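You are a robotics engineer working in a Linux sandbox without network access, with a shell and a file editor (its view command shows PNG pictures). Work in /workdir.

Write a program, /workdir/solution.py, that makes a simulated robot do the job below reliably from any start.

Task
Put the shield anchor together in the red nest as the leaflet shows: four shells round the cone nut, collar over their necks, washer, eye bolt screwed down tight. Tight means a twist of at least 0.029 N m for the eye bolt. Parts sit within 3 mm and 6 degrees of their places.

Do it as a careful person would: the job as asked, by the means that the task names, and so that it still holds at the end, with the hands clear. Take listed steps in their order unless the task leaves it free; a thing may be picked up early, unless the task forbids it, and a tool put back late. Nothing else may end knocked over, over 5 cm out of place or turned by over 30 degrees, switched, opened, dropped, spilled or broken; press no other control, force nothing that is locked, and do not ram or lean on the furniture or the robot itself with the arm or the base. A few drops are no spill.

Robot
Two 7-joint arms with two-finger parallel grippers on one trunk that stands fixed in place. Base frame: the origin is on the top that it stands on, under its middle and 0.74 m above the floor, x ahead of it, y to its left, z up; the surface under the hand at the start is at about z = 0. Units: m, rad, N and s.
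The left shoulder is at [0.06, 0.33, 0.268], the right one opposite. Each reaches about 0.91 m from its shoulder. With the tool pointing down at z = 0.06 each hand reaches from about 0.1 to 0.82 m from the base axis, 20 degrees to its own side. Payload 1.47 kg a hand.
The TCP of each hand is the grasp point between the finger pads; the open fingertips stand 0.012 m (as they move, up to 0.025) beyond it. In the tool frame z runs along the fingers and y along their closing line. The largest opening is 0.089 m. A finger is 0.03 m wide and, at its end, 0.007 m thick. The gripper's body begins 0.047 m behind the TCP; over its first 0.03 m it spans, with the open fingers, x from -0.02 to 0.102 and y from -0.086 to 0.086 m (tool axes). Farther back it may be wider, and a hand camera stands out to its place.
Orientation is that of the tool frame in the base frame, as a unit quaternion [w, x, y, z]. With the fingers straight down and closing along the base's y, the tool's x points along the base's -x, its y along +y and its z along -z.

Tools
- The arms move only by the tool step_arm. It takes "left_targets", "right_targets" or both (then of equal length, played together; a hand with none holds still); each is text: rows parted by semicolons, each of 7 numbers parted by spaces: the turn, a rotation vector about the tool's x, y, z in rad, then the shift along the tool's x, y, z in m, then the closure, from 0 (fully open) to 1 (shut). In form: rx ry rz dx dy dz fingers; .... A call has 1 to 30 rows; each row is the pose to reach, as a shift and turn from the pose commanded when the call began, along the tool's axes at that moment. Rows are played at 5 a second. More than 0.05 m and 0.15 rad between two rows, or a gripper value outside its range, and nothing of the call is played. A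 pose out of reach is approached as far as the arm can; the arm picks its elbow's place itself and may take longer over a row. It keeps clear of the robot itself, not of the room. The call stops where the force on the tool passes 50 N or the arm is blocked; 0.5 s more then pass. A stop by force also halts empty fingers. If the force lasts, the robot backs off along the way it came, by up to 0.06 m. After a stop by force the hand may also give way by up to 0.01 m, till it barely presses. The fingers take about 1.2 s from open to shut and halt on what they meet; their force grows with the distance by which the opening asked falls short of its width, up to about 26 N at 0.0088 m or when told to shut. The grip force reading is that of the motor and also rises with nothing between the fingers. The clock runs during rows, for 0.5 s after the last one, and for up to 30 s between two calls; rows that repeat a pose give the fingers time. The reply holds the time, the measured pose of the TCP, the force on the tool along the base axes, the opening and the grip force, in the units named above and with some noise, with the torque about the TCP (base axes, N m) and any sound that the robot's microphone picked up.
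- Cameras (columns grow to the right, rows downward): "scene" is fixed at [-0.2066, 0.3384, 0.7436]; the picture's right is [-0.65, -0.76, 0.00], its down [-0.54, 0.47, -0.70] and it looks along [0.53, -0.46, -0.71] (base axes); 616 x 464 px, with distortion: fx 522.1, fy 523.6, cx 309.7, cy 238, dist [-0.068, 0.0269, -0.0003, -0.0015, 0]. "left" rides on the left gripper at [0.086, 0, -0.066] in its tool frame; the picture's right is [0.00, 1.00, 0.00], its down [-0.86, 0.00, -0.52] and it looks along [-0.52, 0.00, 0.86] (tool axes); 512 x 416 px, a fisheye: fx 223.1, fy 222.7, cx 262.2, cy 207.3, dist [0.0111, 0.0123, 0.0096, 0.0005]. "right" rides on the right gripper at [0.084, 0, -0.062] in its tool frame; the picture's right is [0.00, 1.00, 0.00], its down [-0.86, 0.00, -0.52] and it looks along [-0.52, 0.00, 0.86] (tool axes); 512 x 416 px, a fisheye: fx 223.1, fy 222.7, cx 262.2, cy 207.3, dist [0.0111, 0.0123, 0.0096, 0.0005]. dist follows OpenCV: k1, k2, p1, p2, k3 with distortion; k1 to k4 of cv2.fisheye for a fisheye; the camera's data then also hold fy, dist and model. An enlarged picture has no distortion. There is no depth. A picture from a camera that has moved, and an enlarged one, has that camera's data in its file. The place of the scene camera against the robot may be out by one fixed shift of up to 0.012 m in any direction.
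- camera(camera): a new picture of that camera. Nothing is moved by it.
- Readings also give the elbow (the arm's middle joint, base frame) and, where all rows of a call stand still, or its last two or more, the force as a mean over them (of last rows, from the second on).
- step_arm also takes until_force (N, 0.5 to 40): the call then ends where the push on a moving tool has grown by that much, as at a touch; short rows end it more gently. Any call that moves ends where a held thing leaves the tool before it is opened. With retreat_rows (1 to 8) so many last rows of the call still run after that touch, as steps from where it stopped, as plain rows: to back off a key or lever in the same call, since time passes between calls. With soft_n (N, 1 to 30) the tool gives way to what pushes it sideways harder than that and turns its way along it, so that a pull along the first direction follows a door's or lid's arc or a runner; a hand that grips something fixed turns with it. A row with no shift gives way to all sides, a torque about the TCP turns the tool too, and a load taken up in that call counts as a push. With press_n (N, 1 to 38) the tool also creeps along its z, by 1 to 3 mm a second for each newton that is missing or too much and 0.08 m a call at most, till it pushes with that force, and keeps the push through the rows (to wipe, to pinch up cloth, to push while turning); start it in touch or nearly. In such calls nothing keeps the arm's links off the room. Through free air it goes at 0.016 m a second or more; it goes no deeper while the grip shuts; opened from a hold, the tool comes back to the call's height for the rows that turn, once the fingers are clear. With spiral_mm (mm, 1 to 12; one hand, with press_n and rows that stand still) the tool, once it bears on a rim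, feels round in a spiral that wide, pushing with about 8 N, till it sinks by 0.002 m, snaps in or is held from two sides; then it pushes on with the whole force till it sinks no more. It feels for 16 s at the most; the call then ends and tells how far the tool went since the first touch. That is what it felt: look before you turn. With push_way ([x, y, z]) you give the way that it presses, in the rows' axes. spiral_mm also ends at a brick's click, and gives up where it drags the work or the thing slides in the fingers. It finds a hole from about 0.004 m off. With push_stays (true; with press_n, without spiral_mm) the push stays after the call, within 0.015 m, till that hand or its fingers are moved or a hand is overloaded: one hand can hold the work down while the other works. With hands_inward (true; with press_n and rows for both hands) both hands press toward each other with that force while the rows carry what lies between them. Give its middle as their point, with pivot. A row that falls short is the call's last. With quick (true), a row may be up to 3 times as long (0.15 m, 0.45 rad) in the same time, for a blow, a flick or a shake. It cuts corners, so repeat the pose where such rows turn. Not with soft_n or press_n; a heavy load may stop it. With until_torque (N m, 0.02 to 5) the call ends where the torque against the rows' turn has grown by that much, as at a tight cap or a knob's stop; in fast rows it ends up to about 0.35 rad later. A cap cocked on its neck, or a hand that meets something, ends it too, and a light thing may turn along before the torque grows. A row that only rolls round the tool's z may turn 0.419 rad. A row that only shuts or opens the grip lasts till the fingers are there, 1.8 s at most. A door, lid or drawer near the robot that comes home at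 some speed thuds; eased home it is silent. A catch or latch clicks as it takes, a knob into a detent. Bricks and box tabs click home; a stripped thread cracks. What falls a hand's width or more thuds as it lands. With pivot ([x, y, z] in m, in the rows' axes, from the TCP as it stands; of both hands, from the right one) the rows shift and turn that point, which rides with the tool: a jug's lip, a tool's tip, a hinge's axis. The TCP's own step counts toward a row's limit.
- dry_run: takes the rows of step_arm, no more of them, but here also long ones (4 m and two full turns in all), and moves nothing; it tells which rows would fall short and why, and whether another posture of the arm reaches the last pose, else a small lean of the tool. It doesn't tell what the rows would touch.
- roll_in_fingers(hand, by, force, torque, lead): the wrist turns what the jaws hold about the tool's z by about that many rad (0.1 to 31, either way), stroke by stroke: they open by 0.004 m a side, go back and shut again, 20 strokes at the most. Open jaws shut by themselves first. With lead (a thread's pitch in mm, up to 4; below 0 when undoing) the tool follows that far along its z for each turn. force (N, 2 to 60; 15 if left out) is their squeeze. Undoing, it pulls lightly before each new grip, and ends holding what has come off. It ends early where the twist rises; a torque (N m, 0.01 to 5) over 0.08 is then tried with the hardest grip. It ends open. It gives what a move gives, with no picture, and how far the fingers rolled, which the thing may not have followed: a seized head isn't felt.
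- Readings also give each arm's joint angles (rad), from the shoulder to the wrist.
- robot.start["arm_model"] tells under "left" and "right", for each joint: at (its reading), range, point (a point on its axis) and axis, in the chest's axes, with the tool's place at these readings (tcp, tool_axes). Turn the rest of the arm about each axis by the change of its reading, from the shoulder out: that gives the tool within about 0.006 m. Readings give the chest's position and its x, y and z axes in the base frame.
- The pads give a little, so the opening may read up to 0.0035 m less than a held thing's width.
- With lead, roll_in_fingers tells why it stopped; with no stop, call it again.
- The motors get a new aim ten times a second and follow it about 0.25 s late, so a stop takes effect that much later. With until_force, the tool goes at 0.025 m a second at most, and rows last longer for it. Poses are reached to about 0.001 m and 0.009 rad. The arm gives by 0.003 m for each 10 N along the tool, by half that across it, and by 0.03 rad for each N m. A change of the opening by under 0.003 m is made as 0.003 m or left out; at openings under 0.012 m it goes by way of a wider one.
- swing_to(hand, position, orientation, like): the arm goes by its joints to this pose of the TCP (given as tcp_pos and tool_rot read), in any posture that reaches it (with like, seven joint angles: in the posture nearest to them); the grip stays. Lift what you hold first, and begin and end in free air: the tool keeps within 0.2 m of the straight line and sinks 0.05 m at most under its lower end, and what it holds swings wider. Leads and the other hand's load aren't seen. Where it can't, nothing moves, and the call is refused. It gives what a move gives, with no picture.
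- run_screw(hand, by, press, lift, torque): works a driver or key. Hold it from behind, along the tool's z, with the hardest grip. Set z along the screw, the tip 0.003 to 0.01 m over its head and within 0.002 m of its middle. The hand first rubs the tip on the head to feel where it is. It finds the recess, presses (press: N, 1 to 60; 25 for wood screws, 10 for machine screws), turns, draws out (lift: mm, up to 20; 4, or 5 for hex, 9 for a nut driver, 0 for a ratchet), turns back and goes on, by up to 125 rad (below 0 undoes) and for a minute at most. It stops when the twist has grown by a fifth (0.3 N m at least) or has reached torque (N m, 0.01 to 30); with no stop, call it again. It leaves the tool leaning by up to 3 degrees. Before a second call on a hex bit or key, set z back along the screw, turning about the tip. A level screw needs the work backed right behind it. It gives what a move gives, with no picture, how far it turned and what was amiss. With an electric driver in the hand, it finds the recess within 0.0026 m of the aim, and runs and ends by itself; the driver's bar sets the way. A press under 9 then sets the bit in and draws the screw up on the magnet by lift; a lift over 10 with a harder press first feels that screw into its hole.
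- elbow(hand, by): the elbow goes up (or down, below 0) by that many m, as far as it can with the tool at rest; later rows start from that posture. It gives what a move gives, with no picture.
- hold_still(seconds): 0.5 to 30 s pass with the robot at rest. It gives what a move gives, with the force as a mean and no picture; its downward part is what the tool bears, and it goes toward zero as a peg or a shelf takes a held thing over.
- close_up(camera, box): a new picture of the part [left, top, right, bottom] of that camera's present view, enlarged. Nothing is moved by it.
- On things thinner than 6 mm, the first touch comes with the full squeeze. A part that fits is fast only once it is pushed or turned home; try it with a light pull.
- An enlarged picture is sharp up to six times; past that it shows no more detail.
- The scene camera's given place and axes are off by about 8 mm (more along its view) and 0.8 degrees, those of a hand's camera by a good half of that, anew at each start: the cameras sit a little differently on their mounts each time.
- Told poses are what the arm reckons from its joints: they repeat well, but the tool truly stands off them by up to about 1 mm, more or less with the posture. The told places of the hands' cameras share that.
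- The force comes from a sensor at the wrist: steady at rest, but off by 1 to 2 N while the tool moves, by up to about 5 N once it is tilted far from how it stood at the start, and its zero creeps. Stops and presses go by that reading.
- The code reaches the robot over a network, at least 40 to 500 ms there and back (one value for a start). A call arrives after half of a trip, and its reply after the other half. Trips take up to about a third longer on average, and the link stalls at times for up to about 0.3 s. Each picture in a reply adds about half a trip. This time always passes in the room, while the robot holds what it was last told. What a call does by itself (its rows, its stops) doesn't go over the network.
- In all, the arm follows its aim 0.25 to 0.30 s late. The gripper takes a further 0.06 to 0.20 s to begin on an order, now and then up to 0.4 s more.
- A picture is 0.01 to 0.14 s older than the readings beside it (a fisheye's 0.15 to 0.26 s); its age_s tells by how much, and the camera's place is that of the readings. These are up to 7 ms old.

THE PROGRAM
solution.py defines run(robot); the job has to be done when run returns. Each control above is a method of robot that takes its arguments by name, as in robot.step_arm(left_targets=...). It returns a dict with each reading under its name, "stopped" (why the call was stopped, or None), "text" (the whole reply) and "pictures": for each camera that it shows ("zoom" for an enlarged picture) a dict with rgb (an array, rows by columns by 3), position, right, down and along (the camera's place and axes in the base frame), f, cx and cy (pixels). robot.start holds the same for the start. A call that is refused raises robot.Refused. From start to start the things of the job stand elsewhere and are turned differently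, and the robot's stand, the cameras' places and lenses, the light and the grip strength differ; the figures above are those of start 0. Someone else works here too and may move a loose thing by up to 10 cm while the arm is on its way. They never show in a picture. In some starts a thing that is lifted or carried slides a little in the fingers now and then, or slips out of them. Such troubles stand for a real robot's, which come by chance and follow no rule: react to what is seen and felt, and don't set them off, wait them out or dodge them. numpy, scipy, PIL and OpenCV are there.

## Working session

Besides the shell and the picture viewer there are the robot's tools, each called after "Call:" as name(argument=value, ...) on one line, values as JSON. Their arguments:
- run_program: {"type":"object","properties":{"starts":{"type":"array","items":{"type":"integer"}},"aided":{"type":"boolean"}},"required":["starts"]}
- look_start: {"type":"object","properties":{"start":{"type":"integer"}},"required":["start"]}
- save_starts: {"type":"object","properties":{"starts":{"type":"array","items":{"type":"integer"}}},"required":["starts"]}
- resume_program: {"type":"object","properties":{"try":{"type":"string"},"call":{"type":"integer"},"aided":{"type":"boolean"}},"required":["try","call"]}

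Start 0 reads:
t: 0.0
left_tcp_pos: [0.3982, 0.2354, 0.2703]
left_tool_rot: [0.001, 0.0, 1.0, 0.0]
left_wrist_force: [0.0, 0.0, 0.0]
left_ft_torque: [0.0, 0.0, 0.0]
left_gripper_width: 0.0888
left_finger_force: 0.0
left_joint angles: [0.635, -0.452, -0.305, 2.332, -0.14, 1.246, -2.74]
left_elbow: [0.002, 0.3921, 0.553]
right_tcp_pos: [0.3699, -0.1274, 0.3169]
right_tool_rot: [0.0, -0.001, 1.0, 0.0]
right_wrist_force: [0.0, 0.0, 0.0]
right_ft_torque: [0.0, 0.0, 0.0]
right_gripper_width: 0.0888
right_finger_force: 0.2
right_joint angles: [1.103, -0.414, -0.428, 2.149, -0.171, 1.375, -2.402]
right_elbow: [0.046, -0.406, 0.556]
chest position: [0.0, -0.0002, 0.2679]
chest axes: [[1.0, 0.0004, 0.0], [-0.0004, 1.0, 0.0], [0.0, 0.0, 1.0]]
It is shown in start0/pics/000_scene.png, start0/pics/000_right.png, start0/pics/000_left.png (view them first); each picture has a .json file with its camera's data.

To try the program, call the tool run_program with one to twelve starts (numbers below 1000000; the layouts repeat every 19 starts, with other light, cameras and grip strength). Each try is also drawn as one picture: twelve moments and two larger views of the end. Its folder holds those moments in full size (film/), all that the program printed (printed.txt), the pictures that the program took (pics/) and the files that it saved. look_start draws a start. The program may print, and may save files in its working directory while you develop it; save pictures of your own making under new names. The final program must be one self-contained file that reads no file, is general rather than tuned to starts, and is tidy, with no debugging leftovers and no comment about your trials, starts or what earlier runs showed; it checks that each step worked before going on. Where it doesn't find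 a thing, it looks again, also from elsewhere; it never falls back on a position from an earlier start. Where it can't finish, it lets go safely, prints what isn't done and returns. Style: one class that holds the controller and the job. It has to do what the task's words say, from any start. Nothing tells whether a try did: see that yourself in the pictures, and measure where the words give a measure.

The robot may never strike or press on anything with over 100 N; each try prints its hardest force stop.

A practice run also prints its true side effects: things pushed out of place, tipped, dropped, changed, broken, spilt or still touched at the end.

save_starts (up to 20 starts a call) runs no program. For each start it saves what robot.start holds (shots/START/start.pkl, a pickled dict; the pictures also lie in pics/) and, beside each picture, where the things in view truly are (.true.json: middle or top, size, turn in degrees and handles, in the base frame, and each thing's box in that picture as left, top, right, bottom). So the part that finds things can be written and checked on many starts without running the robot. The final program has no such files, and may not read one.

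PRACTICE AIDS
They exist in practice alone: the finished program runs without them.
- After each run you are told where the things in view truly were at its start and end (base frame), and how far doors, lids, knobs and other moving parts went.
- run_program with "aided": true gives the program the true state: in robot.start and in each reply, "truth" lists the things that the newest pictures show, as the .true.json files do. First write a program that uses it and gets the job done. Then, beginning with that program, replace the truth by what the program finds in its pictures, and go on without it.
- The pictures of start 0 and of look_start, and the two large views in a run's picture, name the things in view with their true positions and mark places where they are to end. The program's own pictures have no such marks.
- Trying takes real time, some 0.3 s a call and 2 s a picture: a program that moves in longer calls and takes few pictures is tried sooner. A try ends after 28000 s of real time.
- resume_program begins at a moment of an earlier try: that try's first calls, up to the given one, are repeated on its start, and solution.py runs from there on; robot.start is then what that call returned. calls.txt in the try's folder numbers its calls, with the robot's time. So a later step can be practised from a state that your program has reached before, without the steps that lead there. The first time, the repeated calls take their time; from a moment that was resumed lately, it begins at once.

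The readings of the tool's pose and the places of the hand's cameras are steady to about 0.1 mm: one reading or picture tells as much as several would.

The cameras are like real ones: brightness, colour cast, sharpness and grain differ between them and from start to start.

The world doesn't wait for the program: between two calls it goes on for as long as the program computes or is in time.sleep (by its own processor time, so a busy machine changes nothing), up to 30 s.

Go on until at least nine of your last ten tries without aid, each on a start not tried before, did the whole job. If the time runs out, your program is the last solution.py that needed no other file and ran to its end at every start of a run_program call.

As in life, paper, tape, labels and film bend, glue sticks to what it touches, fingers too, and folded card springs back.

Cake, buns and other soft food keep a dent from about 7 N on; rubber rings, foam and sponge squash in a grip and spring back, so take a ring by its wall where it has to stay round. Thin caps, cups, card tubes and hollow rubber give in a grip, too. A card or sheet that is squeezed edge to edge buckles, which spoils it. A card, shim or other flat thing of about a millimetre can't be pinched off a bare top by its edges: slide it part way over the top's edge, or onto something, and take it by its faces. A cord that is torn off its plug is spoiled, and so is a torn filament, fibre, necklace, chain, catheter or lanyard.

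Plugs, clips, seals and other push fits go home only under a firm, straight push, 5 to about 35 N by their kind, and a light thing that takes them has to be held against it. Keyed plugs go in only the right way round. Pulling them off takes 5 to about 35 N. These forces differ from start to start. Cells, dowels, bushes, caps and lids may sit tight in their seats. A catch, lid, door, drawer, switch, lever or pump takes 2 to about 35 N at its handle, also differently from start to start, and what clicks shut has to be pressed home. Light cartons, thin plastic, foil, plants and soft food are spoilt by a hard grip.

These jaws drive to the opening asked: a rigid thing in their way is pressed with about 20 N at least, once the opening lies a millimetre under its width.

```bash
cd /workdir; ls -laR . | head -50; cat start0/pics/*.json; nproc; free -g; python3 -c "import cv2, numpy, scipy; print(cv2.__version__, numpy.__version__, scipy.__version__)"
```

```text
.:
total 16
drwxr-xr-x  4 agent agent 4096 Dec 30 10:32 .
drwxr-xr-x 22 root  root  4096 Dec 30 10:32 ..
drwxr-xr-x  2 agent agent 4096 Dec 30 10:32 pics
drwxr-xr-x  3 agent agent 4096 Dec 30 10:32 start0

./pics:
total 8
drwxr-xr-x 2 agent agent 4096 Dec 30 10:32 .
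drwxr-xr-x 4 agent agent 4096 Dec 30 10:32 ..

./start0:
total 12
drwxr-xr-x 3 agent agent 4096 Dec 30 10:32 .
drwxr-xr-x 4 agent agent 4096 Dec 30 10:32 ..
drwxr-xr-x 2 agent agent 4096 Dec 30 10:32 pics

./start0/pics:
total 924
drwxr-xr-x 2 agent agent   4096 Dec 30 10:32 .
drwxr-xr-x 3 agent agent   4096 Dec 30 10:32 ..
-rw-r--r-- 1 agent agent    272 Jan  1  1970 000_left.json
-rw-r--r-- 1 agent agent 251648 Jan  1  1970 000_left.png
-rw-r--r-- 1 agent agent    273 Jan  1  1970 000_right.json
-rw-r--r-- 1 agent agent 289566 Jan  1  1970 000_right.png
-rw-r--r-- 1 agent agent    278 Jan  1  1970 000_scene.json
-rw-r--r-- 1 agent agent 377271 Jan  1  1970 000_scene.png
{"position": [0.3112, 0.2349, 0.3365], "right": [0.0003, 1.0, -0.0003], "down": [0.8552, -0.0001, 0.5183], "along": [0.5183, -0.0004, -0.8552], "f": 223.1, "cx": 262.2, "cy": 207.3, "fy": 222.7, "dist": [0.0111, 0.0123, 0.0096, 0.0005], "model": "fisheye", "age_s": 0.222}{"position": [0.2863, -0.1279, 0.3788], "right": [-0.0018, 1.0, -0.0012], "down": [0.8556, 0.0021, 0.5177], "along": [0.5177, -0.0001, -0.8556], "f": 223.1, "cx": 262.2, "cy": 207.3, "fy": 222.7, "dist": [0.0111, 0.0123, 0.0096, 0.0005], "model": "fisheye", "age_s": 0.247}{"position": [-0.2066, 0.3384, 0.7436], "right": [-0.653, -0.7574, 0.0], "down": [-0.5407, 0.4662, -0.7002], "along": [0.5303, -0.4572, -0.7139], "f": 522.1, "cx": 309.7, "cy": 238.0, "fy": 523.6, "dist": [-0.068, 0.0269, -0.0003, -0.0015, 0], "model": "radial", "age_s": 0.082}2
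               total        used        free      shared  buff/cache   available
Mem:               3           0           3           0           0           3
Swap:              0           0           0
4.12.0 2.3.5 1.16.1
```

View /workdir/start0/pics/000_scene.png

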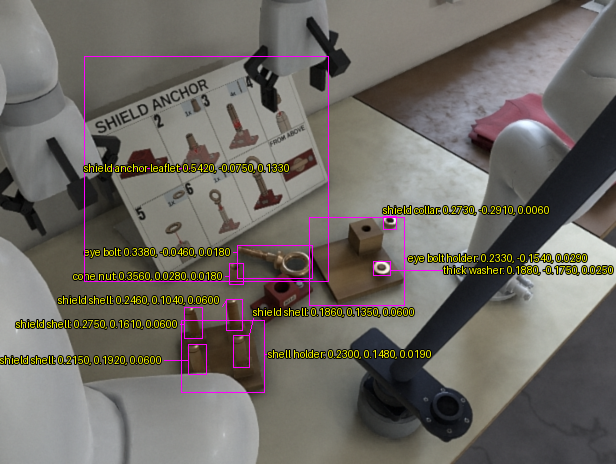

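View /workdir/start0/pics/000_right.png

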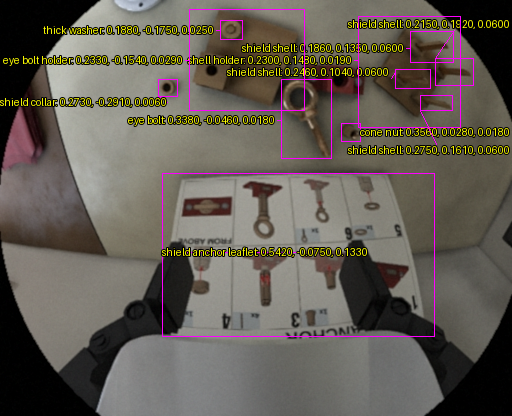

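View /workdir/start0/pics/000_left.png

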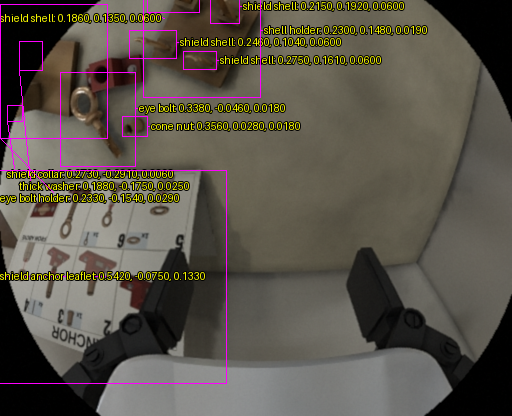

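Call:
save_starts(starts=[0,1,2,3,4,5,6,7,8,9,10,11,12,13,14,15,16,17,18])

```text
shots/0: start.pkl, pics/000_scene.true.json, pics/000_right.true.json, pics/000_left.true.json
shots/1: start.pkl, pics/000_scene.true.json, pics/000_right.true.json, pics/000_left.true.json
shots/2: start.pkl, pics/000_scene.true.json, pics/000_right.true.json, pics/000_left.true.json
shots/3: start.pkl, pics/000_scene.true.json, pics/000_right.true.json, pics/000_left.true.json
shots/4: start.pkl, pics/000_scene.true.json, pics/000_right.true.json, pics/000_left.true.json
shots/5: start.pkl, pics/000_scene.true.json, pics/000_right.true.json, pics/000_left.true.json
shots/6: start.pkl, pics/000_scene.true.json, pics/000_right.true.json, pics/000_left.true.json
shots/7: start.pkl, pics/000_scene.true.json, pics/000_right.true.json, pics/000_left.true.json
shots/8: start.pkl, pics/000_scene.true.json, pics/000_right.true.json, pics/000_left.true.json
shots/9: start.pkl, pics/000_scene.true.json, pics/000_right.true.json, pics/000_left.true.json
shots/10: start.pkl, pics/000_scene.true.json, pics/000_right.true.json, pics/000_left.true.json
shots/11: start.pkl, pics/000_scene.true.json, pics/000_right.true.json, pics/000_left.true.json
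shots/12: start.pkl, pics/000_scene.true.json, pics/000_right.true.json, pics/000_left.true.json
shots/13: start.pkl, pics/000_scene.true.json, pics/000_right.true.json, pics/000_left.true.json
shots/14: start.pkl, pics/000_scene.true.json, pics/000_right.true.json, pics/000_left.true.json
shots/15: start.pkl, pics/000_scene.true.json, pics/000_right.true.json, pics/000_left.true.json
shots/16: start.pkl, pics/000_scene.true.json, pics/000_right.true.json, pics/000_left.true.json
shots/17: start.pkl, pics/000_scene.true.json, pics/000_right.true.json, pics/000_left.true.json
shots/18: start.pkl, pics/000_scene.true.json, pics/000_right.true.json, pics/000_left.true.json
```

```bash
cd /workdir; ls shots/0 shots/0/pics; cat shots/0/pics/000_scene.true.json; echo; python3 -c "
import pickle, pprint
d=pickle.load(open('shots/0/start.pkl','rb'))
for k,v in d.items():
    if k=='pictures':
        for c,p in v.items():
            print(c,{kk:(vv if kk!='rgb' else vv.shape) for kk,vv in p.items()})
    else:
        print(k, ':', v)
"
```

```text
shots/0:
pics
start.pkl

shots/0/pics:
000_left.json
000_left.png
000_left.true.json
000_right.json
000_right.png
000_right.true.json
000_scene.json
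000_scene.png
000_scene.true.json
{"time_s": 0.0, "things": [{"name": "cone nut", "centre": [0.356, 0.028, 0.018], "size": [0.026, 0.026, 0.035], "yaw": 122.0, "tilt": 0, "foot_top_z": [0.0, 0.035], "box": [229, 263, 243, 284]}, {"name": "shield shell", "centre": [0.215, 0.192, 0.06], "size": [0.007, 0.017, 0.092], "yaw": 153.0, "tilt": 0, "foot_top_z": [0.014, 0.106], "box": [188, 344, 206, 374]}, {"name": "shield shell", "centre": [0.186, 0.135, 0.06], "size": [0.007, 0.017, 0.092], "yaw": 153.0, "tilt": 0, "foot_top_z": [0.014, 0.106], "box": [233, 335, 249, 367]}, {"name": "shield shell", "centre": [0.275, 0.161, 0.06], "size": [0.007, 0.017, 0.092], "yaw": 153.0, "tilt": 0, "foot_top_z": [0.014, 0.106], "box": [184, 307, 202, 338]}, {"name": "shield shell", "centre": [0.246, 0.104, 0.06], "size": [0.007, 0.017, 0.092], "yaw": 153.0, "tilt": 0, "foot_top_z": [0.014, 0.106], "box": [226, 299, 242, 330]}, {"name": "shield collar", "centre": [0.273, -0.291, 0.006], "size": [0.027, 0.027, 0.012], "yaw": 164.0, "tilt": 0, "foot_top_z": [0.0, 0.012], "box": [383, 216, 396, 229]}, {"name": "thick washer", "centre": [0.188, -0.175, 0.025], "size": [0.03, 0.03, 0.003], "yaw": -109.0, "tilt": 0, "foot_top_z": [0.023, 0.026], "box": [373, 261, 390, 275]}, {"name": "eye bolt", "centre": [0.338, -0.046, 0.018], "size": [0.061, 0.035, 0.147], "yaw": -61.0, "tilt": 90, "foot_top_z": [0.0, 0.035], "box": [237, 245, 312, 278]}, {"name": "shield anchor leaflet", "centre": [0.542, -0.075, 0.133], "size": [0.42, 0.193, 0.265], "yaw": -88.0, "tilt": 0, "foot_top_z": [0.0, 0.265], "box": [84, 56, 328, 281]}, {"name": "shell holder", "centre": [0.23, 0.148, 0.019], "size": [0.116, 0.124, 0.038], "yaw": -117.0, "tilt": 0, "foot_top_z": [0.0, 0.038], "box": [181, 320, 264, 392]}, {"name": "eye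 bolt holder", "centre": [0.233, -0.154, 0.029], "size": [0.132, 0.132, 0.058], "yaw": -109.0, "tilt": 0, "foot_top_z": [0.0, 0.058], "box": [309, 217, 404, 305]}]}
stopped : None
text : t: 0.0
left_tcp_pos: [0.3982, 0.2354, 0.2703]
left_tool_rot: [0.001, 0.0, 1.0, 0.0]
left_wrist_force: [0.0, 0.0, 0.0]
left_ft_torque: [0.0, 0.0, 0.0]
left_gripper_width: 0.0888
left_finger_force: 0.0
left_joint angles: [0.635, -0.452, -0.305, 2.332, -0.14, 1.246, -2.74]
left_elbow: [0.002, 0.3921, 0.553]
right_tcp_pos: [0.3699, -0.1274, 0.3169]
right_tool_rot: [0.0, -0.001, 1.0, 0.0]
right_wrist_force: [0.0, 0.0, 0.0]
right_ft_torque: [0.0, 0.0, 0.0]
right_gripper_width: 0.0888
right_finger_force: 0.2
right_joint angles: [1.103, -0.414, -0.428, 2.149, -0.171, 1.375, -2.402]
right_elbow: [0.046, -0.406, 0.556]
chest position: [0.0, -0.0002, 0.2679]
chest axes: [[1.0, 0.0004, 0.0], [-0.0004, 1.0, 0.0], [0.0, 0.0, 1.0]]
t : 0.0
left_tcp_pos : [0.3982, 0.2354, 0.2703]
left_tool_rot : [0.001, 0.0, 1.0, 0.0]
left_wrist_force : [0.0, 0.0, 0.0]
left_ft_torque : [0.0, 0.0, 0.0]
left_gripper_width : 0.0888
left_finger_force : 0.0
left_joint angles : [0.635, -0.452, -0.305, 2.332, -0.14, 1.246, -2.74]
left_elbow : [0.002, 0.3921, 0.553]
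right_tcp_pos : [0.3699, -0.1274, 0.3169]
right_tool_rot : [0.0, -0.001, 1.0, 0.0]
right_wrist_force : [0.0, 0.0, 0.0]
right_ft_torque : [0.0, 0.0, 0.0]
right_gripper_width : 0.0888
right_finger_force : 0.2
right_joint angles : [1.103, -0.414, -0.428, 2.149, -0.171, 1.375, -2.402]
right_elbow : [0.046, -0.406, 0.556]
chest position : [0.0, -0.0002, 0.2679]
chest axes : [[1.0, 0.0004, 0.0], [-0.0004, 1.0, 0.0], [0.0, 0.0, 1.0]]
scene {'position': array([-0.2066,  0.3384,  0.7436]), 'right': array([-0.653 , -0.7574,  0.    ]), 'down': array([-0.5407,  0.4662, -0.7002]), 'along': array([ 0.5303, -0.4572, -0.7139]), 'f': 522.1, 'cx': 309.7, 'cy': 238.0, 'fy': 523.6, 'dist': array([-0.068 ,  0.0269, -0.0003, -0.0015,  0.    ]), 'model': 'radial', 'age_s': 0.082, 'rgb': (464, 616, 3)}
right {'position': array([ 0.2863, -0.1279,  0.3788]), 'right': array([-0.0018,  1.    , -0.0012]), 'down': array([0.8556, 0.0021, 0.5177]), 'along': array([ 5.177e-01, -1.000e-04, -8.556e-01]), 'f': 223.1, 'cx': 262.2, 'cy': 207.3, 'fy': 222.7, 'dist': array([0.0111, 0.0123, 0.0096, 0.0005]), 'model': 'fisheye', 'age_s': 0.247, 'rgb': (416, 512, 3)}
left {'position': array([0.3112, 0.2349, 0.3365]), 'right': array([ 3.e-04,  1.e+00, -3.e-04]), 'down': array([ 8.552e-01, -1.000e-04,  5.183e-01]), 'along': array([ 5.183e-01, -4.000e-04, -8.552e-01]), 'f': 223.1, 'cx': 262.2, 'cy': 207.3, 'fy': 222.7, 'dist': array([0.0111, 0.0123, 0.0096, 0.0005]), 'model': 'fisheye', 'age_s': 0.222, 'rgb': (416, 512, 3)}
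arm_model : {'left': {'at': [0.63478, -0.45187, -0.30613, 2.33124, -0.13928, 1.24547, -2.74017], 'range': [[-3.05433, 3.05433], [-2.02458, 2.05949], [-3.05433, 3.05433], [-0.05236, 3.15905], [-3.05433, 3.05433], [-1.65806, 3.10669], [-3.05433, 3.05433]], 'point': [[0.06, 0.33, 0.0], [0.06, 0.33, 0.0], [-0.043, 0.4059, 0.2636], [0.0026, 0.3919, 0.2855], [0.3281, 0.2651, 0.2492], [0.3281, 0.2651, 0.2492], [0.3981, 0.2353, 0.1523]], 'axis': [[0.0, 0.0, -1.0], [0.593, 0.8052, 0.0], [0.3516, -0.2589, -0.8996], [0.3471, 0.9285, -0.1316], [-0.8722, 0.3712, 0.3185], [0.3916, 0.9201, 0.0001], [-0.0011, 0.0004, 1.0]], 'slides': [False, False, False, False, False, False, False], 'tcp': [0.3983, 0.2352, 0.0025], 'tool_axes': [[-1.0, 0.0009, -0.0011], [0.0009, 1.0, -0.0004], [0.0011, -0.0004, -1.0]]}, 'right': {'at': [1.10375, -0.41294, -0.4283, 2.14885, -0.17139, 1.37514, -2.40175], 'range': [[-3.05433, 3.05433], [-2.02458, 2.05949], [-3.05433, 3.05433], [-0.05236, 3.15905], [-3.05433, 3.05433], [-1.65806, 3.10669], [-3.05433, 3.05433]], 'point': [[0.06, -0.33, 0.0], [0.06, -0.33, 0.0], [0.0071, -0.435, 0.2684], [0.0462, -0.4057, 0.2876], [0.3139, -0.1786, 0.2958], [0.3139, -0.1786, 0.2958], [0.3699, -0.1273, 0.1988]], 'axis': [[0.0, 0.0, 1.0], [-0.8929, 0.4503, 0.0], [-0.1807, -0.3583, 0.9159], [-0.641, 0.7492, 0.1667], [0.7235, 0.6623, -0.1947], [-0.6753, 0.7375, -0.0007], [0.0002, -0.0008, -1.0]], 'slides': [False, False, False, False, False, False, False], 'tcp': [0.37, -0.1274, 0.049], 'tool_axes': [[-1.0, -0.0015, -0.0002], [-0.0015, 1.0, -0.0008], [0.0002, -0.0008, -1.0]]}}
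```

```bash
cd /workdir; python3 -c "
import json
for s in range(19):
    d={}
    for c in ['scene','left','right']:
        for t in json.load(open(f'shots/{s}/pics/000_{c}.true.json'))['things']:
            d[(t['name'],tuple(t['centre']))]=t
    print('start',s)
    for t in sorted(d.values(),key=lambda t:t['name']):
        print('   ',t['name'],t['centre'],t['size'],t['yaw'],t['tilt'],t['foot_top_z'], {k:v for k,v in t.items() if k not in ('name','centre','size','yaw','tilt','foot_top_z','box')})
"
```

```text
start 0
    cone nut [0.356, 0.028, 0.018] [0.026, 0.026, 0.035] 122.0 0 [0.0, 0.035] {}
    eye bolt [0.338, -0.046, 0.018] [0.061, 0.035, 0.147] -61.0 90 [0.0, 0.035] {}
    eye bolt holder [0.233, -0.154, 0.029] [0.132, 0.132, 0.058] -109.0 0 [0.0, 0.058] {}
    shell holder [0.23, 0.148, 0.019] [0.116, 0.124, 0.038] -117.0 0 [0.0, 0.038] {}
    shield anchor leaflet [0.542, -0.075, 0.133] [0.42, 0.193, 0.265] -88.0 0 [0.0, 0.265] {}
    shield collar [0.273, -0.291, 0.006] [0.027, 0.027, 0.012] 164.0 0 [0.0, 0.012] {}
    shield shell [0.215, 0.192, 0.06] [0.007, 0.017, 0.092] 153.0 0 [0.014, 0.106] {}
    shield shell [0.186, 0.135, 0.06] [0.007, 0.017, 0.092] 153.0 0 [0.014, 0.106] {}
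    shield shell [0.275, 0.161, 0.06] [0.007, 0.017, 0.092] 153.0 0 [0.014, 0.106] {}
    shield shell [0.246, 0.104, 0.06] [0.007, 0.017, 0.092] 153.0 0 [0.014, 0.106] {}
    thick washer [0.188, -0.175, 0.025] [0.03, 0.03, 0.003] -109.0 0 [0.023, 0.026] {}
start 1
    cone nut [0.212, -0.008, 0.018] [0.026, 0.026, 0.035] -147.0 0 [0.0, 0.035] {}
    eye bolt [0.445, -0.019, 0.018] [0.061, 0.035, 0.147] 0.0 90 [0.0, 0.035] {}
    eye bolt holder [0.228, -0.12, 0.029] [0.132, 0.132, 0.058] -95.0 0 [0.0, 0.058] {}
    shell holder [0.207, 0.18, 0.019] [0.116, 0.124, 0.038] -79.0 0 [0.0, 0.038] {}
    shield anchor leaflet [0.597, -0.058, 0.133] [0.42, 0.193, 0.265] -90.0 0 [0.0, 0.265] {}
    shield collar [0.23, -0.26, 0.006] [0.027, 0.027, 0.012] -143.0 0 [0.0, 0.012] {}
    shield shell [0.168, 0.205, 0.06] [0.007, 0.017, 0.092] -169.0 0 [0.014, 0.106] {}
    shield shell [0.18, 0.142, 0.06] [0.007, 0.017, 0.092] -169.0 0 [0.014, 0.106] {}
    shield shell [0.234, 0.217, 0.06] [0.007, 0.017, 0.092] -169.0 0 [0.014, 0.106] {}
    shield shell [0.246, 0.155, 0.06] [0.007, 0.017, 0.092] -169.0 0 [0.014, 0.106] {}
    thick washer [0.19, -0.15, 0.025] [0.03, 0.03, 0.003] -95.0 0 [0.023, 0.026] {}
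start 2
    cone nut [0.393, 0.089, 0.018] [0.026, 0.026, 0.035] -50.0 0 [0.0, 0.035] {}
    eye bolt [0.421, -0.2, 0.017] [0.061, 0.035, 0.147] -73.0 90 [-0.006, 0.04] {}
    eye bolt holder [0.39, -0.101, 0.029] [0.132, 0.132, 0.058] -83.0 0 [0.0, 0.058] {}
    shell holder [0.309, 0.228, 0.019] [0.116, 0.124, 0.038] -76.0 0 [0.0, 0.038] {}
    shield anchor leaflet [0.618, -0.03, 0.133] [0.42, 0.193, 0.265] -91.0 0 [0.0, 0.265] {}
    shield collar [0.22, -0.043, 0.006] [0.027, 0.027, 0.012] -31.0 0 [0.0, 0.012] {}
    shield shell [0.269, 0.251, 0.06] [0.007, 0.017, 0.092] -166.0 0 [0.014, 0.106] {}
    shield shell [0.284, 0.189, 0.06] [0.007, 0.017, 0.092] -166.0 0 [0.014, 0.106] {}
    shield shell [0.334, 0.268, 0.06] [0.007, 0.017, 0.092] -166.0 0 [0.014, 0.106] {}
    shield shell [0.35, 0.206, 0.06] [0.007, 0.017, 0.092] -166.0 0 [0.014, 0.106] {}
    thick washer [0.358, -0.139, 0.025] [0.03, 0.03, 0.003] -83.0 0 [0.023, 0.026] {}
start 3
    cone nut [0.372, 0.006, 0.018] [0.026, 0.026, 0.035] 165.0 0 [0.0, 0.035] {}
    eye bolt [0.434, -0.203, 0.018] [0.061, 0.035, 0.147] 1.0 90 [0.0, 0.035] {}
    eye bolt holder [0.279, -0.184, 0.029] [0.132, 0.132, 0.058] -75.0 0 [0.0, 0.058] {}
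    shell holder [0.388, 0.177, 0.019] [0.116, 0.124, 0.038] -92.0 0 [0.0, 0.038] {}
    shield anchor leaflet [0.611, 0.03, 0.133] [0.42, 0.193, 0.265] -92.0 0 [0.0, 0.265] {}
    shield collar [0.279, -0.044, 0.006] [0.027, 0.027, 0.012] 60.0 0 [0.0, 0.012] {}
    shield shell [0.355, 0.21, 0.06] [0.007, 0.017, 0.092] 178.0 0 [0.014, 0.106] {}
    shield shell [0.353, 0.146, 0.06] [0.007, 0.017, 0.092] 178.0 0 [0.014, 0.106] {}
    shield shell [0.423, 0.208, 0.06] [0.007, 0.017, 0.092] 178.0 0 [0.014, 0.106] {}
    shield shell [0.421, 0.144, 0.06] [0.007, 0.017, 0.092] 178.0 0 [0.014, 0.106] {}
    thick washer [0.253, -0.226, 0.025] [0.03, 0.03, 0.003] -75.0 0 [0.023, 0.026] {}
start 4
    cone nut [0.4, -0.014, 0.018] [0.026, 0.026, 0.035] -37.0 0 [0.0, 0.035] {}
    eye bolt [0.068, -0.132, 0.018] [0.061, 0.035, 0.147] -131.0 90 [0.0, 0.035] {}
    eye bolt holder [0.198, -0.122, 0.029] [0.132, 0.132, 0.058] -58.0 0 [0.0, 0.058] {}
    shell holder [0.369, 0.16, 0.019] [0.116, 0.124, 0.038] -121.0 0 [0.0, 0.038] {}
    shield anchor leaflet [0.598, -0.036, 0.133] [0.42, 0.193, 0.265] -85.0 0 [0.0, 0.265] {}
    shield collar [0.098, -0.06, 0.006] [0.027, 0.027, 0.012] 23.0 0 [0.0, 0.012] {}
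    shield shell [0.356, 0.205, 0.06] [0.007, 0.017, 0.092] 149.0 0 [0.014, 0.106] {}
    shield shell [0.324, 0.15, 0.06] [0.007, 0.017, 0.092] 149.0 0 [0.014, 0.106] {}
    shield shell [0.415, 0.17, 0.06] [0.007, 0.017, 0.092] 149.0 0 [0.014, 0.106] {}
    shield shell [0.382, 0.115, 0.06] [0.007, 0.017, 0.092] 149.0 0 [0.014, 0.106] {}
    thick washer [0.185, -0.17, 0.025] [0.03, 0.03, 0.003] -58.0 0 [0.023, 0.026] {}
start 5
    cone nut [0.322, -0.385, 0.011] [0.026, 0.026, 0.035] 117.0 97 [-0.005, 0.028] {}
    eye bolt [0.299, -0.145, 0.018] [0.061, 0.035, 0.147] 175.0 93 [-0.009, 0.044] {}
    eye bolt holder [0.359, -0.239, 0.029] [0.132, 0.132, 0.058] -107.0 0 [0.0, 0.058] {}
    shell holder [0.397, 0.08, 0.019] [0.116, 0.124, 0.038] -80.0 0 [0.0, 0.038] {}
    shield anchor leaflet [0.611, 0.003, 0.133] [0.42, 0.193, 0.265] -93.0 0 [0.0, 0.265] {}
    shield collar [0.236, 0.07, 0.006] [0.027, 0.027, 0.012] -127.0 0 [0.0, 0.012] {}
    shield shell [0.359, 0.106, 0.06] [0.007, 0.017, 0.092] -170.0 0 [0.014, 0.106] {}
    shield shell [0.369, 0.042, 0.06] [0.007, 0.017, 0.092] -170.0 0 [0.014, 0.106] {}
    shield shell [0.426, 0.117, 0.06] [0.007, 0.017, 0.092] -170.0 0 [0.014, 0.106] {}
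    shield shell [0.436, 0.054, 0.06] [0.007, 0.017, 0.092] -170.0 0 [0.014, 0.106] {}
    thick washer [0.315, -0.261, 0.025] [0.03, 0.03, 0.003] -107.0 0 [0.023, 0.026] {}
start 6
    cone nut [0.306, 0.013, 0.018] [0.026, 0.026, 0.035] -175.0 0 [0.0, 0.035] {}
    eye bolt [0.251, -0.105, 0.018] [0.061, 0.035, 0.147] 49.0 90 [0.0, 0.035] {}
    eye bolt holder [0.394, -0.136, 0.029] [0.132, 0.132, 0.058] -77.0 0 [0.0, 0.058] {}
    shell holder [0.197, 0.185, 0.019] [0.116, 0.124, 0.038] -79.0 0 [0.0, 0.038] {}
    shield anchor leaflet [0.594, -0.017, 0.133] [0.42, 0.193, 0.265] -88.0 0 [0.0, 0.265] {}
    shield collar [0.249, -0.029, 0.006] [0.027, 0.027, 0.012] 50.0 0 [0.0, 0.012] {}
    shield shell [0.158, 0.21, 0.06] [0.007, 0.017, 0.092] -169.0 0 [0.014, 0.106] {}
    shield shell [0.17, 0.147, 0.06] [0.007, 0.017, 0.092] -169.0 0 [0.014, 0.106] {}
    shield shell [0.225, 0.223, 0.06] [0.007, 0.017, 0.092] -169.0 0 [0.014, 0.106] {}
    shield shell [0.237, 0.16, 0.06] [0.007, 0.017, 0.092] -169.0 0 [0.014, 0.106] {}
    thick washer [0.367, -0.177, 0.025] [0.03, 0.03, 0.003] -77.0 0 [0.023, 0.026] {}
start 7
    cone nut [0.243, -0.196, 0.018] [0.026, 0.026, 0.035] -142.0 0 [0.0, 0.035] {}
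    eye bolt [0.173, 0.026, 0.018] [0.061, 0.035, 0.147] 32.0 90 [0.0, 0.035] {}
    eye bolt holder [0.298, -0.028, 0.029] [0.132, 0.132, 0.058] -103.0 0 [0.0, 0.058] {}
    shell holder [0.366, 0.294, 0.019] [0.116, 0.124, 0.038] -66.0 0 [0.0, 0.038] {}
    shield anchor leaflet [0.541, -0.119, 0.133] [0.42, 0.193, 0.265] -79.0 0 [0.0, 0.265] {}
    shield collar [0.153, 0.185, 0.006] [0.027, 0.027, 0.012] -103.0 0 [0.0, 0.012] {}
    shield shell [0.322, 0.309, 0.06] [0.007, 0.017, 0.092] -156.0 0 [0.014, 0.106] {}
    shield shell [0.348, 0.251, 0.06] [0.007, 0.017, 0.092] -156.0 0 [0.014, 0.106] {}
    shield shell [0.384, 0.337, 0.06] [0.007, 0.017, 0.092] -156.0 0 [0.014, 0.106] {}
    shield shell [0.41, 0.279, 0.06] [0.007, 0.017, 0.092] -156.0 0 [0.014, 0.106] {}
    thick washer [0.255, -0.054, 0.025] [0.03, 0.03, 0.003] -103.0 0 [0.023, 0.026] {}
start 8
    cone nut [0.198, 0.144, 0.018] [0.026, 0.026, 0.035] 37.0 0 [0.0, 0.035] {}
    eye bolt [0.378, 0.061, 0.018] [0.061, 0.035, 0.147] -35.0 90 [0.0, 0.035] {}
    eye bolt holder [0.251, -0.123, 0.029] [0.132, 0.132, 0.058] -65.0 0 [0.0, 0.058] {}
    shell holder [0.396, 0.257, 0.019] [0.116, 0.124, 0.038] -55.0 0 [0.0, 0.038] {}
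    shield anchor leaflet [0.602, 0.042, 0.133] [0.42, 0.193, 0.265] -89.0 0 [0.0, 0.265] {}
    shield collar [0.261, 0.078, 0.006] [0.027, 0.027, 0.012] -137.0 0 [0.0, 0.012] {}
    shield shell [0.35, 0.264, 0.06] [0.007, 0.017, 0.092] -145.0 0 [0.014, 0.106] {}
    shield shell [0.386, 0.212, 0.06] [0.007, 0.017, 0.092] -145.0 0 [0.014, 0.106] {}
    shield shell [0.406, 0.303, 0.06] [0.007, 0.017, 0.092] -145.0 0 [0.014, 0.106] {}
    shield shell [0.442, 0.25, 0.06] [0.007, 0.017, 0.092] -145.0 0 [0.014, 0.106] {}
    thick washer [0.232, -0.169, 0.025] [0.03, 0.03, 0.003] -65.0 0 [0.023, 0.026] {}
start 9
    cone nut [0.43, 0.047, 0.018] [0.026, 0.026, 0.035] 81.0 0 [0.0, 0.035] {}
    eye bolt [0.091, -0.151, 0.018] [0.061, 0.035, 0.147] -21.0 90 [0.0, 0.035] {}
    eye bolt holder [0.193, -0.113, 0.029] [0.132, 0.132, 0.058] -103.0 0 [0.0, 0.058] {}
    shell holder [0.325, 0.21, 0.019] [0.116, 0.124, 0.038] -105.0 0 [0.0, 0.038] {}
    shield anchor leaflet [0.588, -0.001, 0.133] [0.42, 0.193, 0.265] -93.0 0 [0.0, 0.265] {}
    shield collar [0.368, -0.1, 0.006] [0.027, 0.027, 0.012] 69.0 0 [0.0, 0.012] {}
    shield shell [0.3, 0.249, 0.06] [0.007, 0.017, 0.092] 165.0 0 [0.014, 0.106] {}
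    shield shell [0.284, 0.187, 0.06] [0.007, 0.017, 0.092] 165.0 0 [0.014, 0.106] {}
    shield shell [0.366, 0.232, 0.06] [0.007, 0.017, 0.092] 165.0 0 [0.014, 0.106] {}
    shield shell [0.349, 0.17, 0.06] [0.007, 0.017, 0.092] 165.0 0 [0.014, 0.106] {}
    thick washer [0.151, -0.138, 0.025] [0.03, 0.03, 0.003] -103.0 0 [0.023, 0.026] {}
start 10
    cone nut [0.443, -0.194, 0.018] [0.026, 0.026, 0.035] -83.0 0 [0.0, 0.035] {}
    eye bolt [0.114, -0.065, 0.018] [0.061, 0.035, 0.147] -8.0 90 [0.0, 0.035] {}
    eye bolt holder [0.229, -0.117, 0.029] [0.132, 0.132, 0.058] -80.0 0 [0.0, 0.058] {}
    shell holder [0.234, 0.15, 0.019] [0.116, 0.124, 0.038] -108.0 0 [0.0, 0.038] {}
    shield anchor leaflet [0.581, -0.128, 0.133] [0.42, 0.193, 0.265] -91.0 0 [0.0, 0.265] {}
    shield collar [0.393, 0.006, 0.006] [0.027, 0.027, 0.012] 164.0 0 [0.0, 0.012] {}
    shield shell [0.212, 0.191, 0.06] [0.007, 0.017, 0.092] 162.0 0 [0.014, 0.106] {}
    shield shell [0.192, 0.13, 0.06] [0.007, 0.017, 0.092] 162.0 0 [0.014, 0.106] {}
    shield shell [0.277, 0.17, 0.06] [0.007, 0.017, 0.092] 162.0 0 [0.014, 0.106] {}
    shield shell [0.257, 0.109, 0.06] [0.007, 0.017, 0.092] 162.0 0 [0.014, 0.106] {}
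    thick washer [0.199, -0.157, 0.025] [0.03, 0.03, 0.003] -80.0 0 [0.023, 0.026] {}
start 11
    cone nut [0.302, -0.295, 0.018] [0.026, 0.026, 0.035] -146.0 0 [0.0, 0.035] {}
    eye bolt [0.39, 0.108, 0.018] [0.061, 0.035, 0.147] 146.0 90 [0.0, 0.035] {}
    eye bolt holder [0.186, -0.114, 0.029] [0.132, 0.132, 0.058] -60.0 0 [0.0, 0.058] {}
    shell holder [0.324, 0.24, 0.019] [0.116, 0.124, 0.038] -110.0 0 [0.0, 0.038] {}
    shield anchor leaflet [0.606, -0.054, 0.133] [0.42, 0.193, 0.265] -90.0 0 [0.0, 0.265] {}
    shield collar [0.216, 0.03, 0.006] [0.027, 0.027, 0.012] -116.0 0 [0.0, 0.012] {}
    shield shell [0.304, 0.282, 0.06] [0.007, 0.017, 0.092] 160.0 0 [0.014, 0.106] {}
    shield shell [0.282, 0.222, 0.06] [0.007, 0.017, 0.092] 160.0 0 [0.014, 0.106] {}
    shield shell [0.367, 0.259, 0.06] [0.007, 0.017, 0.092] 160.0 0 [0.014, 0.106] {}
    shield shell [0.346, 0.198, 0.06] [0.007, 0.017, 0.092] 160.0 0 [0.014, 0.106] {}
    thick washer [0.172, -0.161, 0.025] [0.03, 0.03, 0.003] -60.0 0 [0.023, 0.026] {}
start 12
    cone nut [0.348, 0.066, 0.018] [0.026, 0.026, 0.035] -33.0 0 [0.0, 0.035] {}
    eye bolt [0.237, -0.026, 0.018] [0.061, 0.035, 0.147] 58.0 95 [-0.011, 0.048] {}
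    eye bolt holder [0.341, -0.172, 0.029] [0.132, 0.132, 0.058] -90.0 0 [0.0, 0.058] {}
    shell holder [0.219, 0.17, 0.019] [0.116, 0.124, 0.038] -61.0 0 [0.0, 0.038] {}
    shield anchor leaflet [0.533, -0.008, 0.133] [0.42, 0.193, 0.265] -90.0 0 [0.0, 0.265] {}
    shield collar [0.072, -0.069, 0.006] [0.027, 0.027, 0.012] 122.0 0 [0.0, 0.012] {}
    shield shell [0.174, 0.182, 0.06] [0.007, 0.017, 0.092] -151.0 0 [0.014, 0.106] {}
    shield shell [0.204, 0.125, 0.06] [0.007, 0.017, 0.092] -151.0 0 [0.014, 0.106] {}
    shield shell [0.233, 0.214, 0.06] [0.007, 0.017, 0.092] -151.0 0 [0.014, 0.106] {}
    shield shell [0.264, 0.158, 0.06] [0.007, 0.017, 0.092] -151.0 0 [0.014, 0.106] {}
    thick washer [0.304, -0.206, 0.025] [0.03, 0.03, 0.003] -90.0 0 [0.023, 0.026] {}
start 13
    cone nut [0.342, 0.027, 0.018] [0.026, 0.026, 0.035] 34.0 0 [0.0, 0.035] {}
    eye bolt [0.346, -0.329, 0.017] [0.061, 0.035, 0.147] 25.0 90 [-0.006, 0.04] {}
    eye bolt holder [0.238, -0.275, 0.029] [0.132, 0.132, 0.058] -100.0 0 [0.0, 0.058] {}
    shell holder [0.18, 0.146, 0.019] [0.116, 0.124, 0.038] -82.0 0 [0.0, 0.038] {}
    shield anchor leaflet [0.514, -0.155, 0.133] [0.42, 0.193, 0.265] -90.0 0 [0.0, 0.265] {}
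    shield collar [0.194, 0.01, 0.01] [0.027, 0.027, 0.012] 8.0 21 [-0.001, 0.021] {}
    shield shell [0.142, 0.173, 0.06] [0.007, 0.017, 0.092] -172.0 0 [0.014, 0.106] {}
    shield shell [0.151, 0.109, 0.06] [0.007, 0.017, 0.092] -172.0 0 [0.014, 0.106] {}
    shield shell [0.21, 0.182, 0.06] [0.007, 0.017, 0.092] -172.0 0 [0.014, 0.106] {}
    shield shell [0.219, 0.119, 0.06] [0.007, 0.017, 0.092] -172.0 0 [0.014, 0.106] {}
    thick washer [0.197, -0.303, 0.025] [0.03, 0.03, 0.003] -100.0 0 [0.023, 0.026] {}
start 14
    cone nut [0.389, 0.004, 0.018] [0.026, 0.026, 0.035] 145.0 0 [0.0, 0.035] {}
    eye bolt [0.164, 0.122, 0.018] [0.061, 0.035, 0.147] -21.0 90 [0.0, 0.035] {}
    eye bolt holder [0.315, -0.122, 0.029] [0.132, 0.132, 0.058] -108.0 0 [0.0, 0.058] {}
    shell holder [0.304, 0.256, 0.019] [0.116, 0.124, 0.038] -99.0 0 [0.0, 0.038] {}
    shield anchor leaflet [0.537, -0.015, 0.133] [0.42, 0.193, 0.265] -88.0 0 [0.0, 0.265] {}
    shield collar [0.325, 0.019, 0.006] [0.027, 0.027, 0.012] 68.0 0 [0.0, 0.012] {}
    shield shell [0.275, 0.293, 0.06] [0.007, 0.017, 0.092] 171.0 0 [0.014, 0.106] {}
    shield shell [0.265, 0.23, 0.06] [0.007, 0.017, 0.092] 171.0 0 [0.014, 0.106] {}
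    shield shell [0.342, 0.283, 0.06] [0.007, 0.017, 0.092] 171.0 0 [0.014, 0.106] {}
    shield shell [0.333, 0.219, 0.06] [0.007, 0.017, 0.092] 171.0 0 [0.014, 0.106] {}
    thick washer [0.27, -0.143, 0.025] [0.03, 0.03, 0.003] -108.0 0 [0.023, 0.026] {}
start 15
    cone nut [0.33, 0.136, 0.011] [0.026, 0.026, 0.035] -16.0 97 [-0.007, 0.03] {}
    eye bolt [0.156, -0.056, 0.017] [0.061, 0.035, 0.147] 31.0 83 [-0.014, 0.047] {}
    eye bolt holder [0.223, -0.134, 0.029] [0.132, 0.132, 0.058] -108.0 0 [0.0, 0.058] {}
    shell holder [0.224, 0.204, 0.019] [0.116, 0.124, 0.038] -83.0 0 [0.0, 0.038] {}
    shield anchor leaflet [0.575, -0.152, 0.133] [0.42, 0.193, 0.265] -88.0 0 [0.0, 0.265] {}
    shield collar [0.345, -0.145, 0.006] [0.027, 0.027, 0.012] 72.0 0 [0.0, 0.012] {}
    shield shell [0.187, 0.232, 0.06] [0.007, 0.017, 0.092] -173.0 0 [0.014, 0.106] {}
    shield shell [0.194, 0.169, 0.06] [0.007, 0.017, 0.092] -173.0 0 [0.014, 0.106] {}
    shield shell [0.254, 0.24, 0.06] [0.007, 0.017, 0.092] -173.0 0 [0.014, 0.106] {}
    shield shell [0.262, 0.177, 0.06] [0.007, 0.017, 0.092] -173.0 0 [0.014, 0.106] {}
    thick washer [0.178, -0.156, 0.025] [0.03, 0.03, 0.003] -108.0 0 [0.023, 0.026] {}
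start 16
    cone nut [0.34, -0.053, 0.018] [0.026, 0.026, 0.035] 89.0 0 [0.0, 0.035] {}
    eye bolt [0.212, -0.084, 0.018] [0.061, 0.035, 0.147] -87.0 90 [0.0, 0.035] {}
    eye bolt holder [0.311, -0.171, 0.029] [0.132, 0.132, 0.058] -107.0 0 [0.0, 0.058] {}
    shell holder [0.315, 0.259, 0.019] [0.116, 0.124, 0.038] -95.0 0 [0.0, 0.038] {}
    shield anchor leaflet [0.511, -0.022, 0.133] [0.42, 0.193, 0.265] -92.0 0 [0.0, 0.265] {}
    shield collar [0.126, 0.176, 0.006] [0.027, 0.027, 0.012] 63.0 0 [0.0, 0.012] {}
    shield shell [0.284, 0.294, 0.06] [0.007, 0.017, 0.092] 175.0 0 [0.014, 0.106] {}
    shield shell [0.278, 0.23, 0.06] [0.007, 0.017, 0.092] 175.0 0 [0.014, 0.106] {}
    shield shell [0.352, 0.287, 0.06] [0.007, 0.017, 0.092] 175.0 0 [0.014, 0.106] {}
    shield shell [0.346, 0.223, 0.06] [0.007, 0.017, 0.092] 175.0 0 [0.014, 0.106] {}
    thick washer [0.267, -0.194, 0.025] [0.03, 0.03, 0.003] -107.0 0 [0.023, 0.026] {}
start 17
    cone nut [0.161, 0.097, 0.018] [0.026, 0.026, 0.035] 160.0 0 [0.0, 0.035] {}
    eye bolt [0.351, -0.104, 0.018] [0.061, 0.035, 0.147] 101.0 90 [0.0, 0.035] {}
    eye bolt holder [0.275, -0.014, 0.029] [0.132, 0.132, 0.058] -81.0 0 [0.0, 0.058] {}
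    shell holder [0.335, 0.341, 0.019] [0.116, 0.124, 0.038] -76.0 0 [0.0, 0.038] {}
    shield anchor leaflet [0.553, -0.009, 0.133] [0.42, 0.193, 0.265] -87.0 0 [0.0, 0.265] {}
    shield collar [0.083, 0.016, 0.006] [0.027, 0.027, 0.012] 13.0 0 [0.0, 0.012] {}
    shield shell [0.294, 0.364, 0.06] [0.007, 0.017, 0.092] -166.0 0 [0.014, 0.106] {}
    shield shell [0.31, 0.302, 0.06] [0.007, 0.017, 0.092] -166.0 0 [0.014, 0.106] {}
    shield shell [0.36, 0.38, 0.06] [0.007, 0.017, 0.092] -166.0 0 [0.014, 0.106] {}
    shield shell [0.376, 0.318, 0.06] [0.007, 0.017, 0.092] -166.0 0 [0.014, 0.106] {}
    thick washer [0.245, -0.053, 0.025] [0.03, 0.03, 0.003] -81.0 0 [0.023, 0.026] {}
start 18
    cone nut [0.177, -0.307, 0.018] [0.026, 0.026, 0.035] 158.0 0 [0.0, 0.035] {}
    eye bolt [-0.03, -0.148, 0.018] [0.061, 0.035, 0.147] -108.0 90 [0.0, 0.035] {}
    eye bolt holder [0.112, -0.16, 0.029] [0.132, 0.132, 0.058] -71.0 0 [0.0, 0.058] {}
    shell holder [0.271, 0.194, 0.019] [0.116, 0.124, 0.038] -113.0 0 [0.0, 0.038] {}
    shield anchor leaflet [0.44, -0.114, 0.133] [0.42, 0.193, 0.265] -88.0 0 [0.0, 0.265] {}
    shield collar [0.243, -0.19, 0.006] [0.027, 0.027, 0.012] -140.0 0 [0.0, 0.012] {}
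    shield shell [0.253, 0.237, 0.06] [0.007, 0.017, 0.092] 157.0 0 [0.014, 0.106] {}
    shield shell [0.227, 0.178, 0.06] [0.007, 0.017, 0.092] 157.0 0 [0.014, 0.106] {}
    shield shell [0.315, 0.21, 0.06] [0.007, 0.017, 0.092] 157.0 0 [0.014, 0.106] {}
    shield shell [0.29, 0.152, 0.06] [0.007, 0.017, 0.092] 157.0 0 [0.014, 0.106] {}
    thick washer [0.089, -0.204, 0.025] [0.03, 0.03, 0.003] -71.0 0 [0.023, 0.026] {}
```

```bash
cd /workdir; mkdir -p v; python3 -c "
import cv2, numpy as np
ims=[cv2.imread(f'shots/{s}/pics/000_scene.png') for s in range(19)]
for k in range(0,19,6):
    g=ims[k:k+6]
    while len(g)<6: g.append(np.zeros_like(ims[0]))
    cv2.imwrite(f'v/sc{k}.png',np.vstack([np.hstack(g[:3]),np.hstack(g[3:])]))
"
```

```text
(no output)
```

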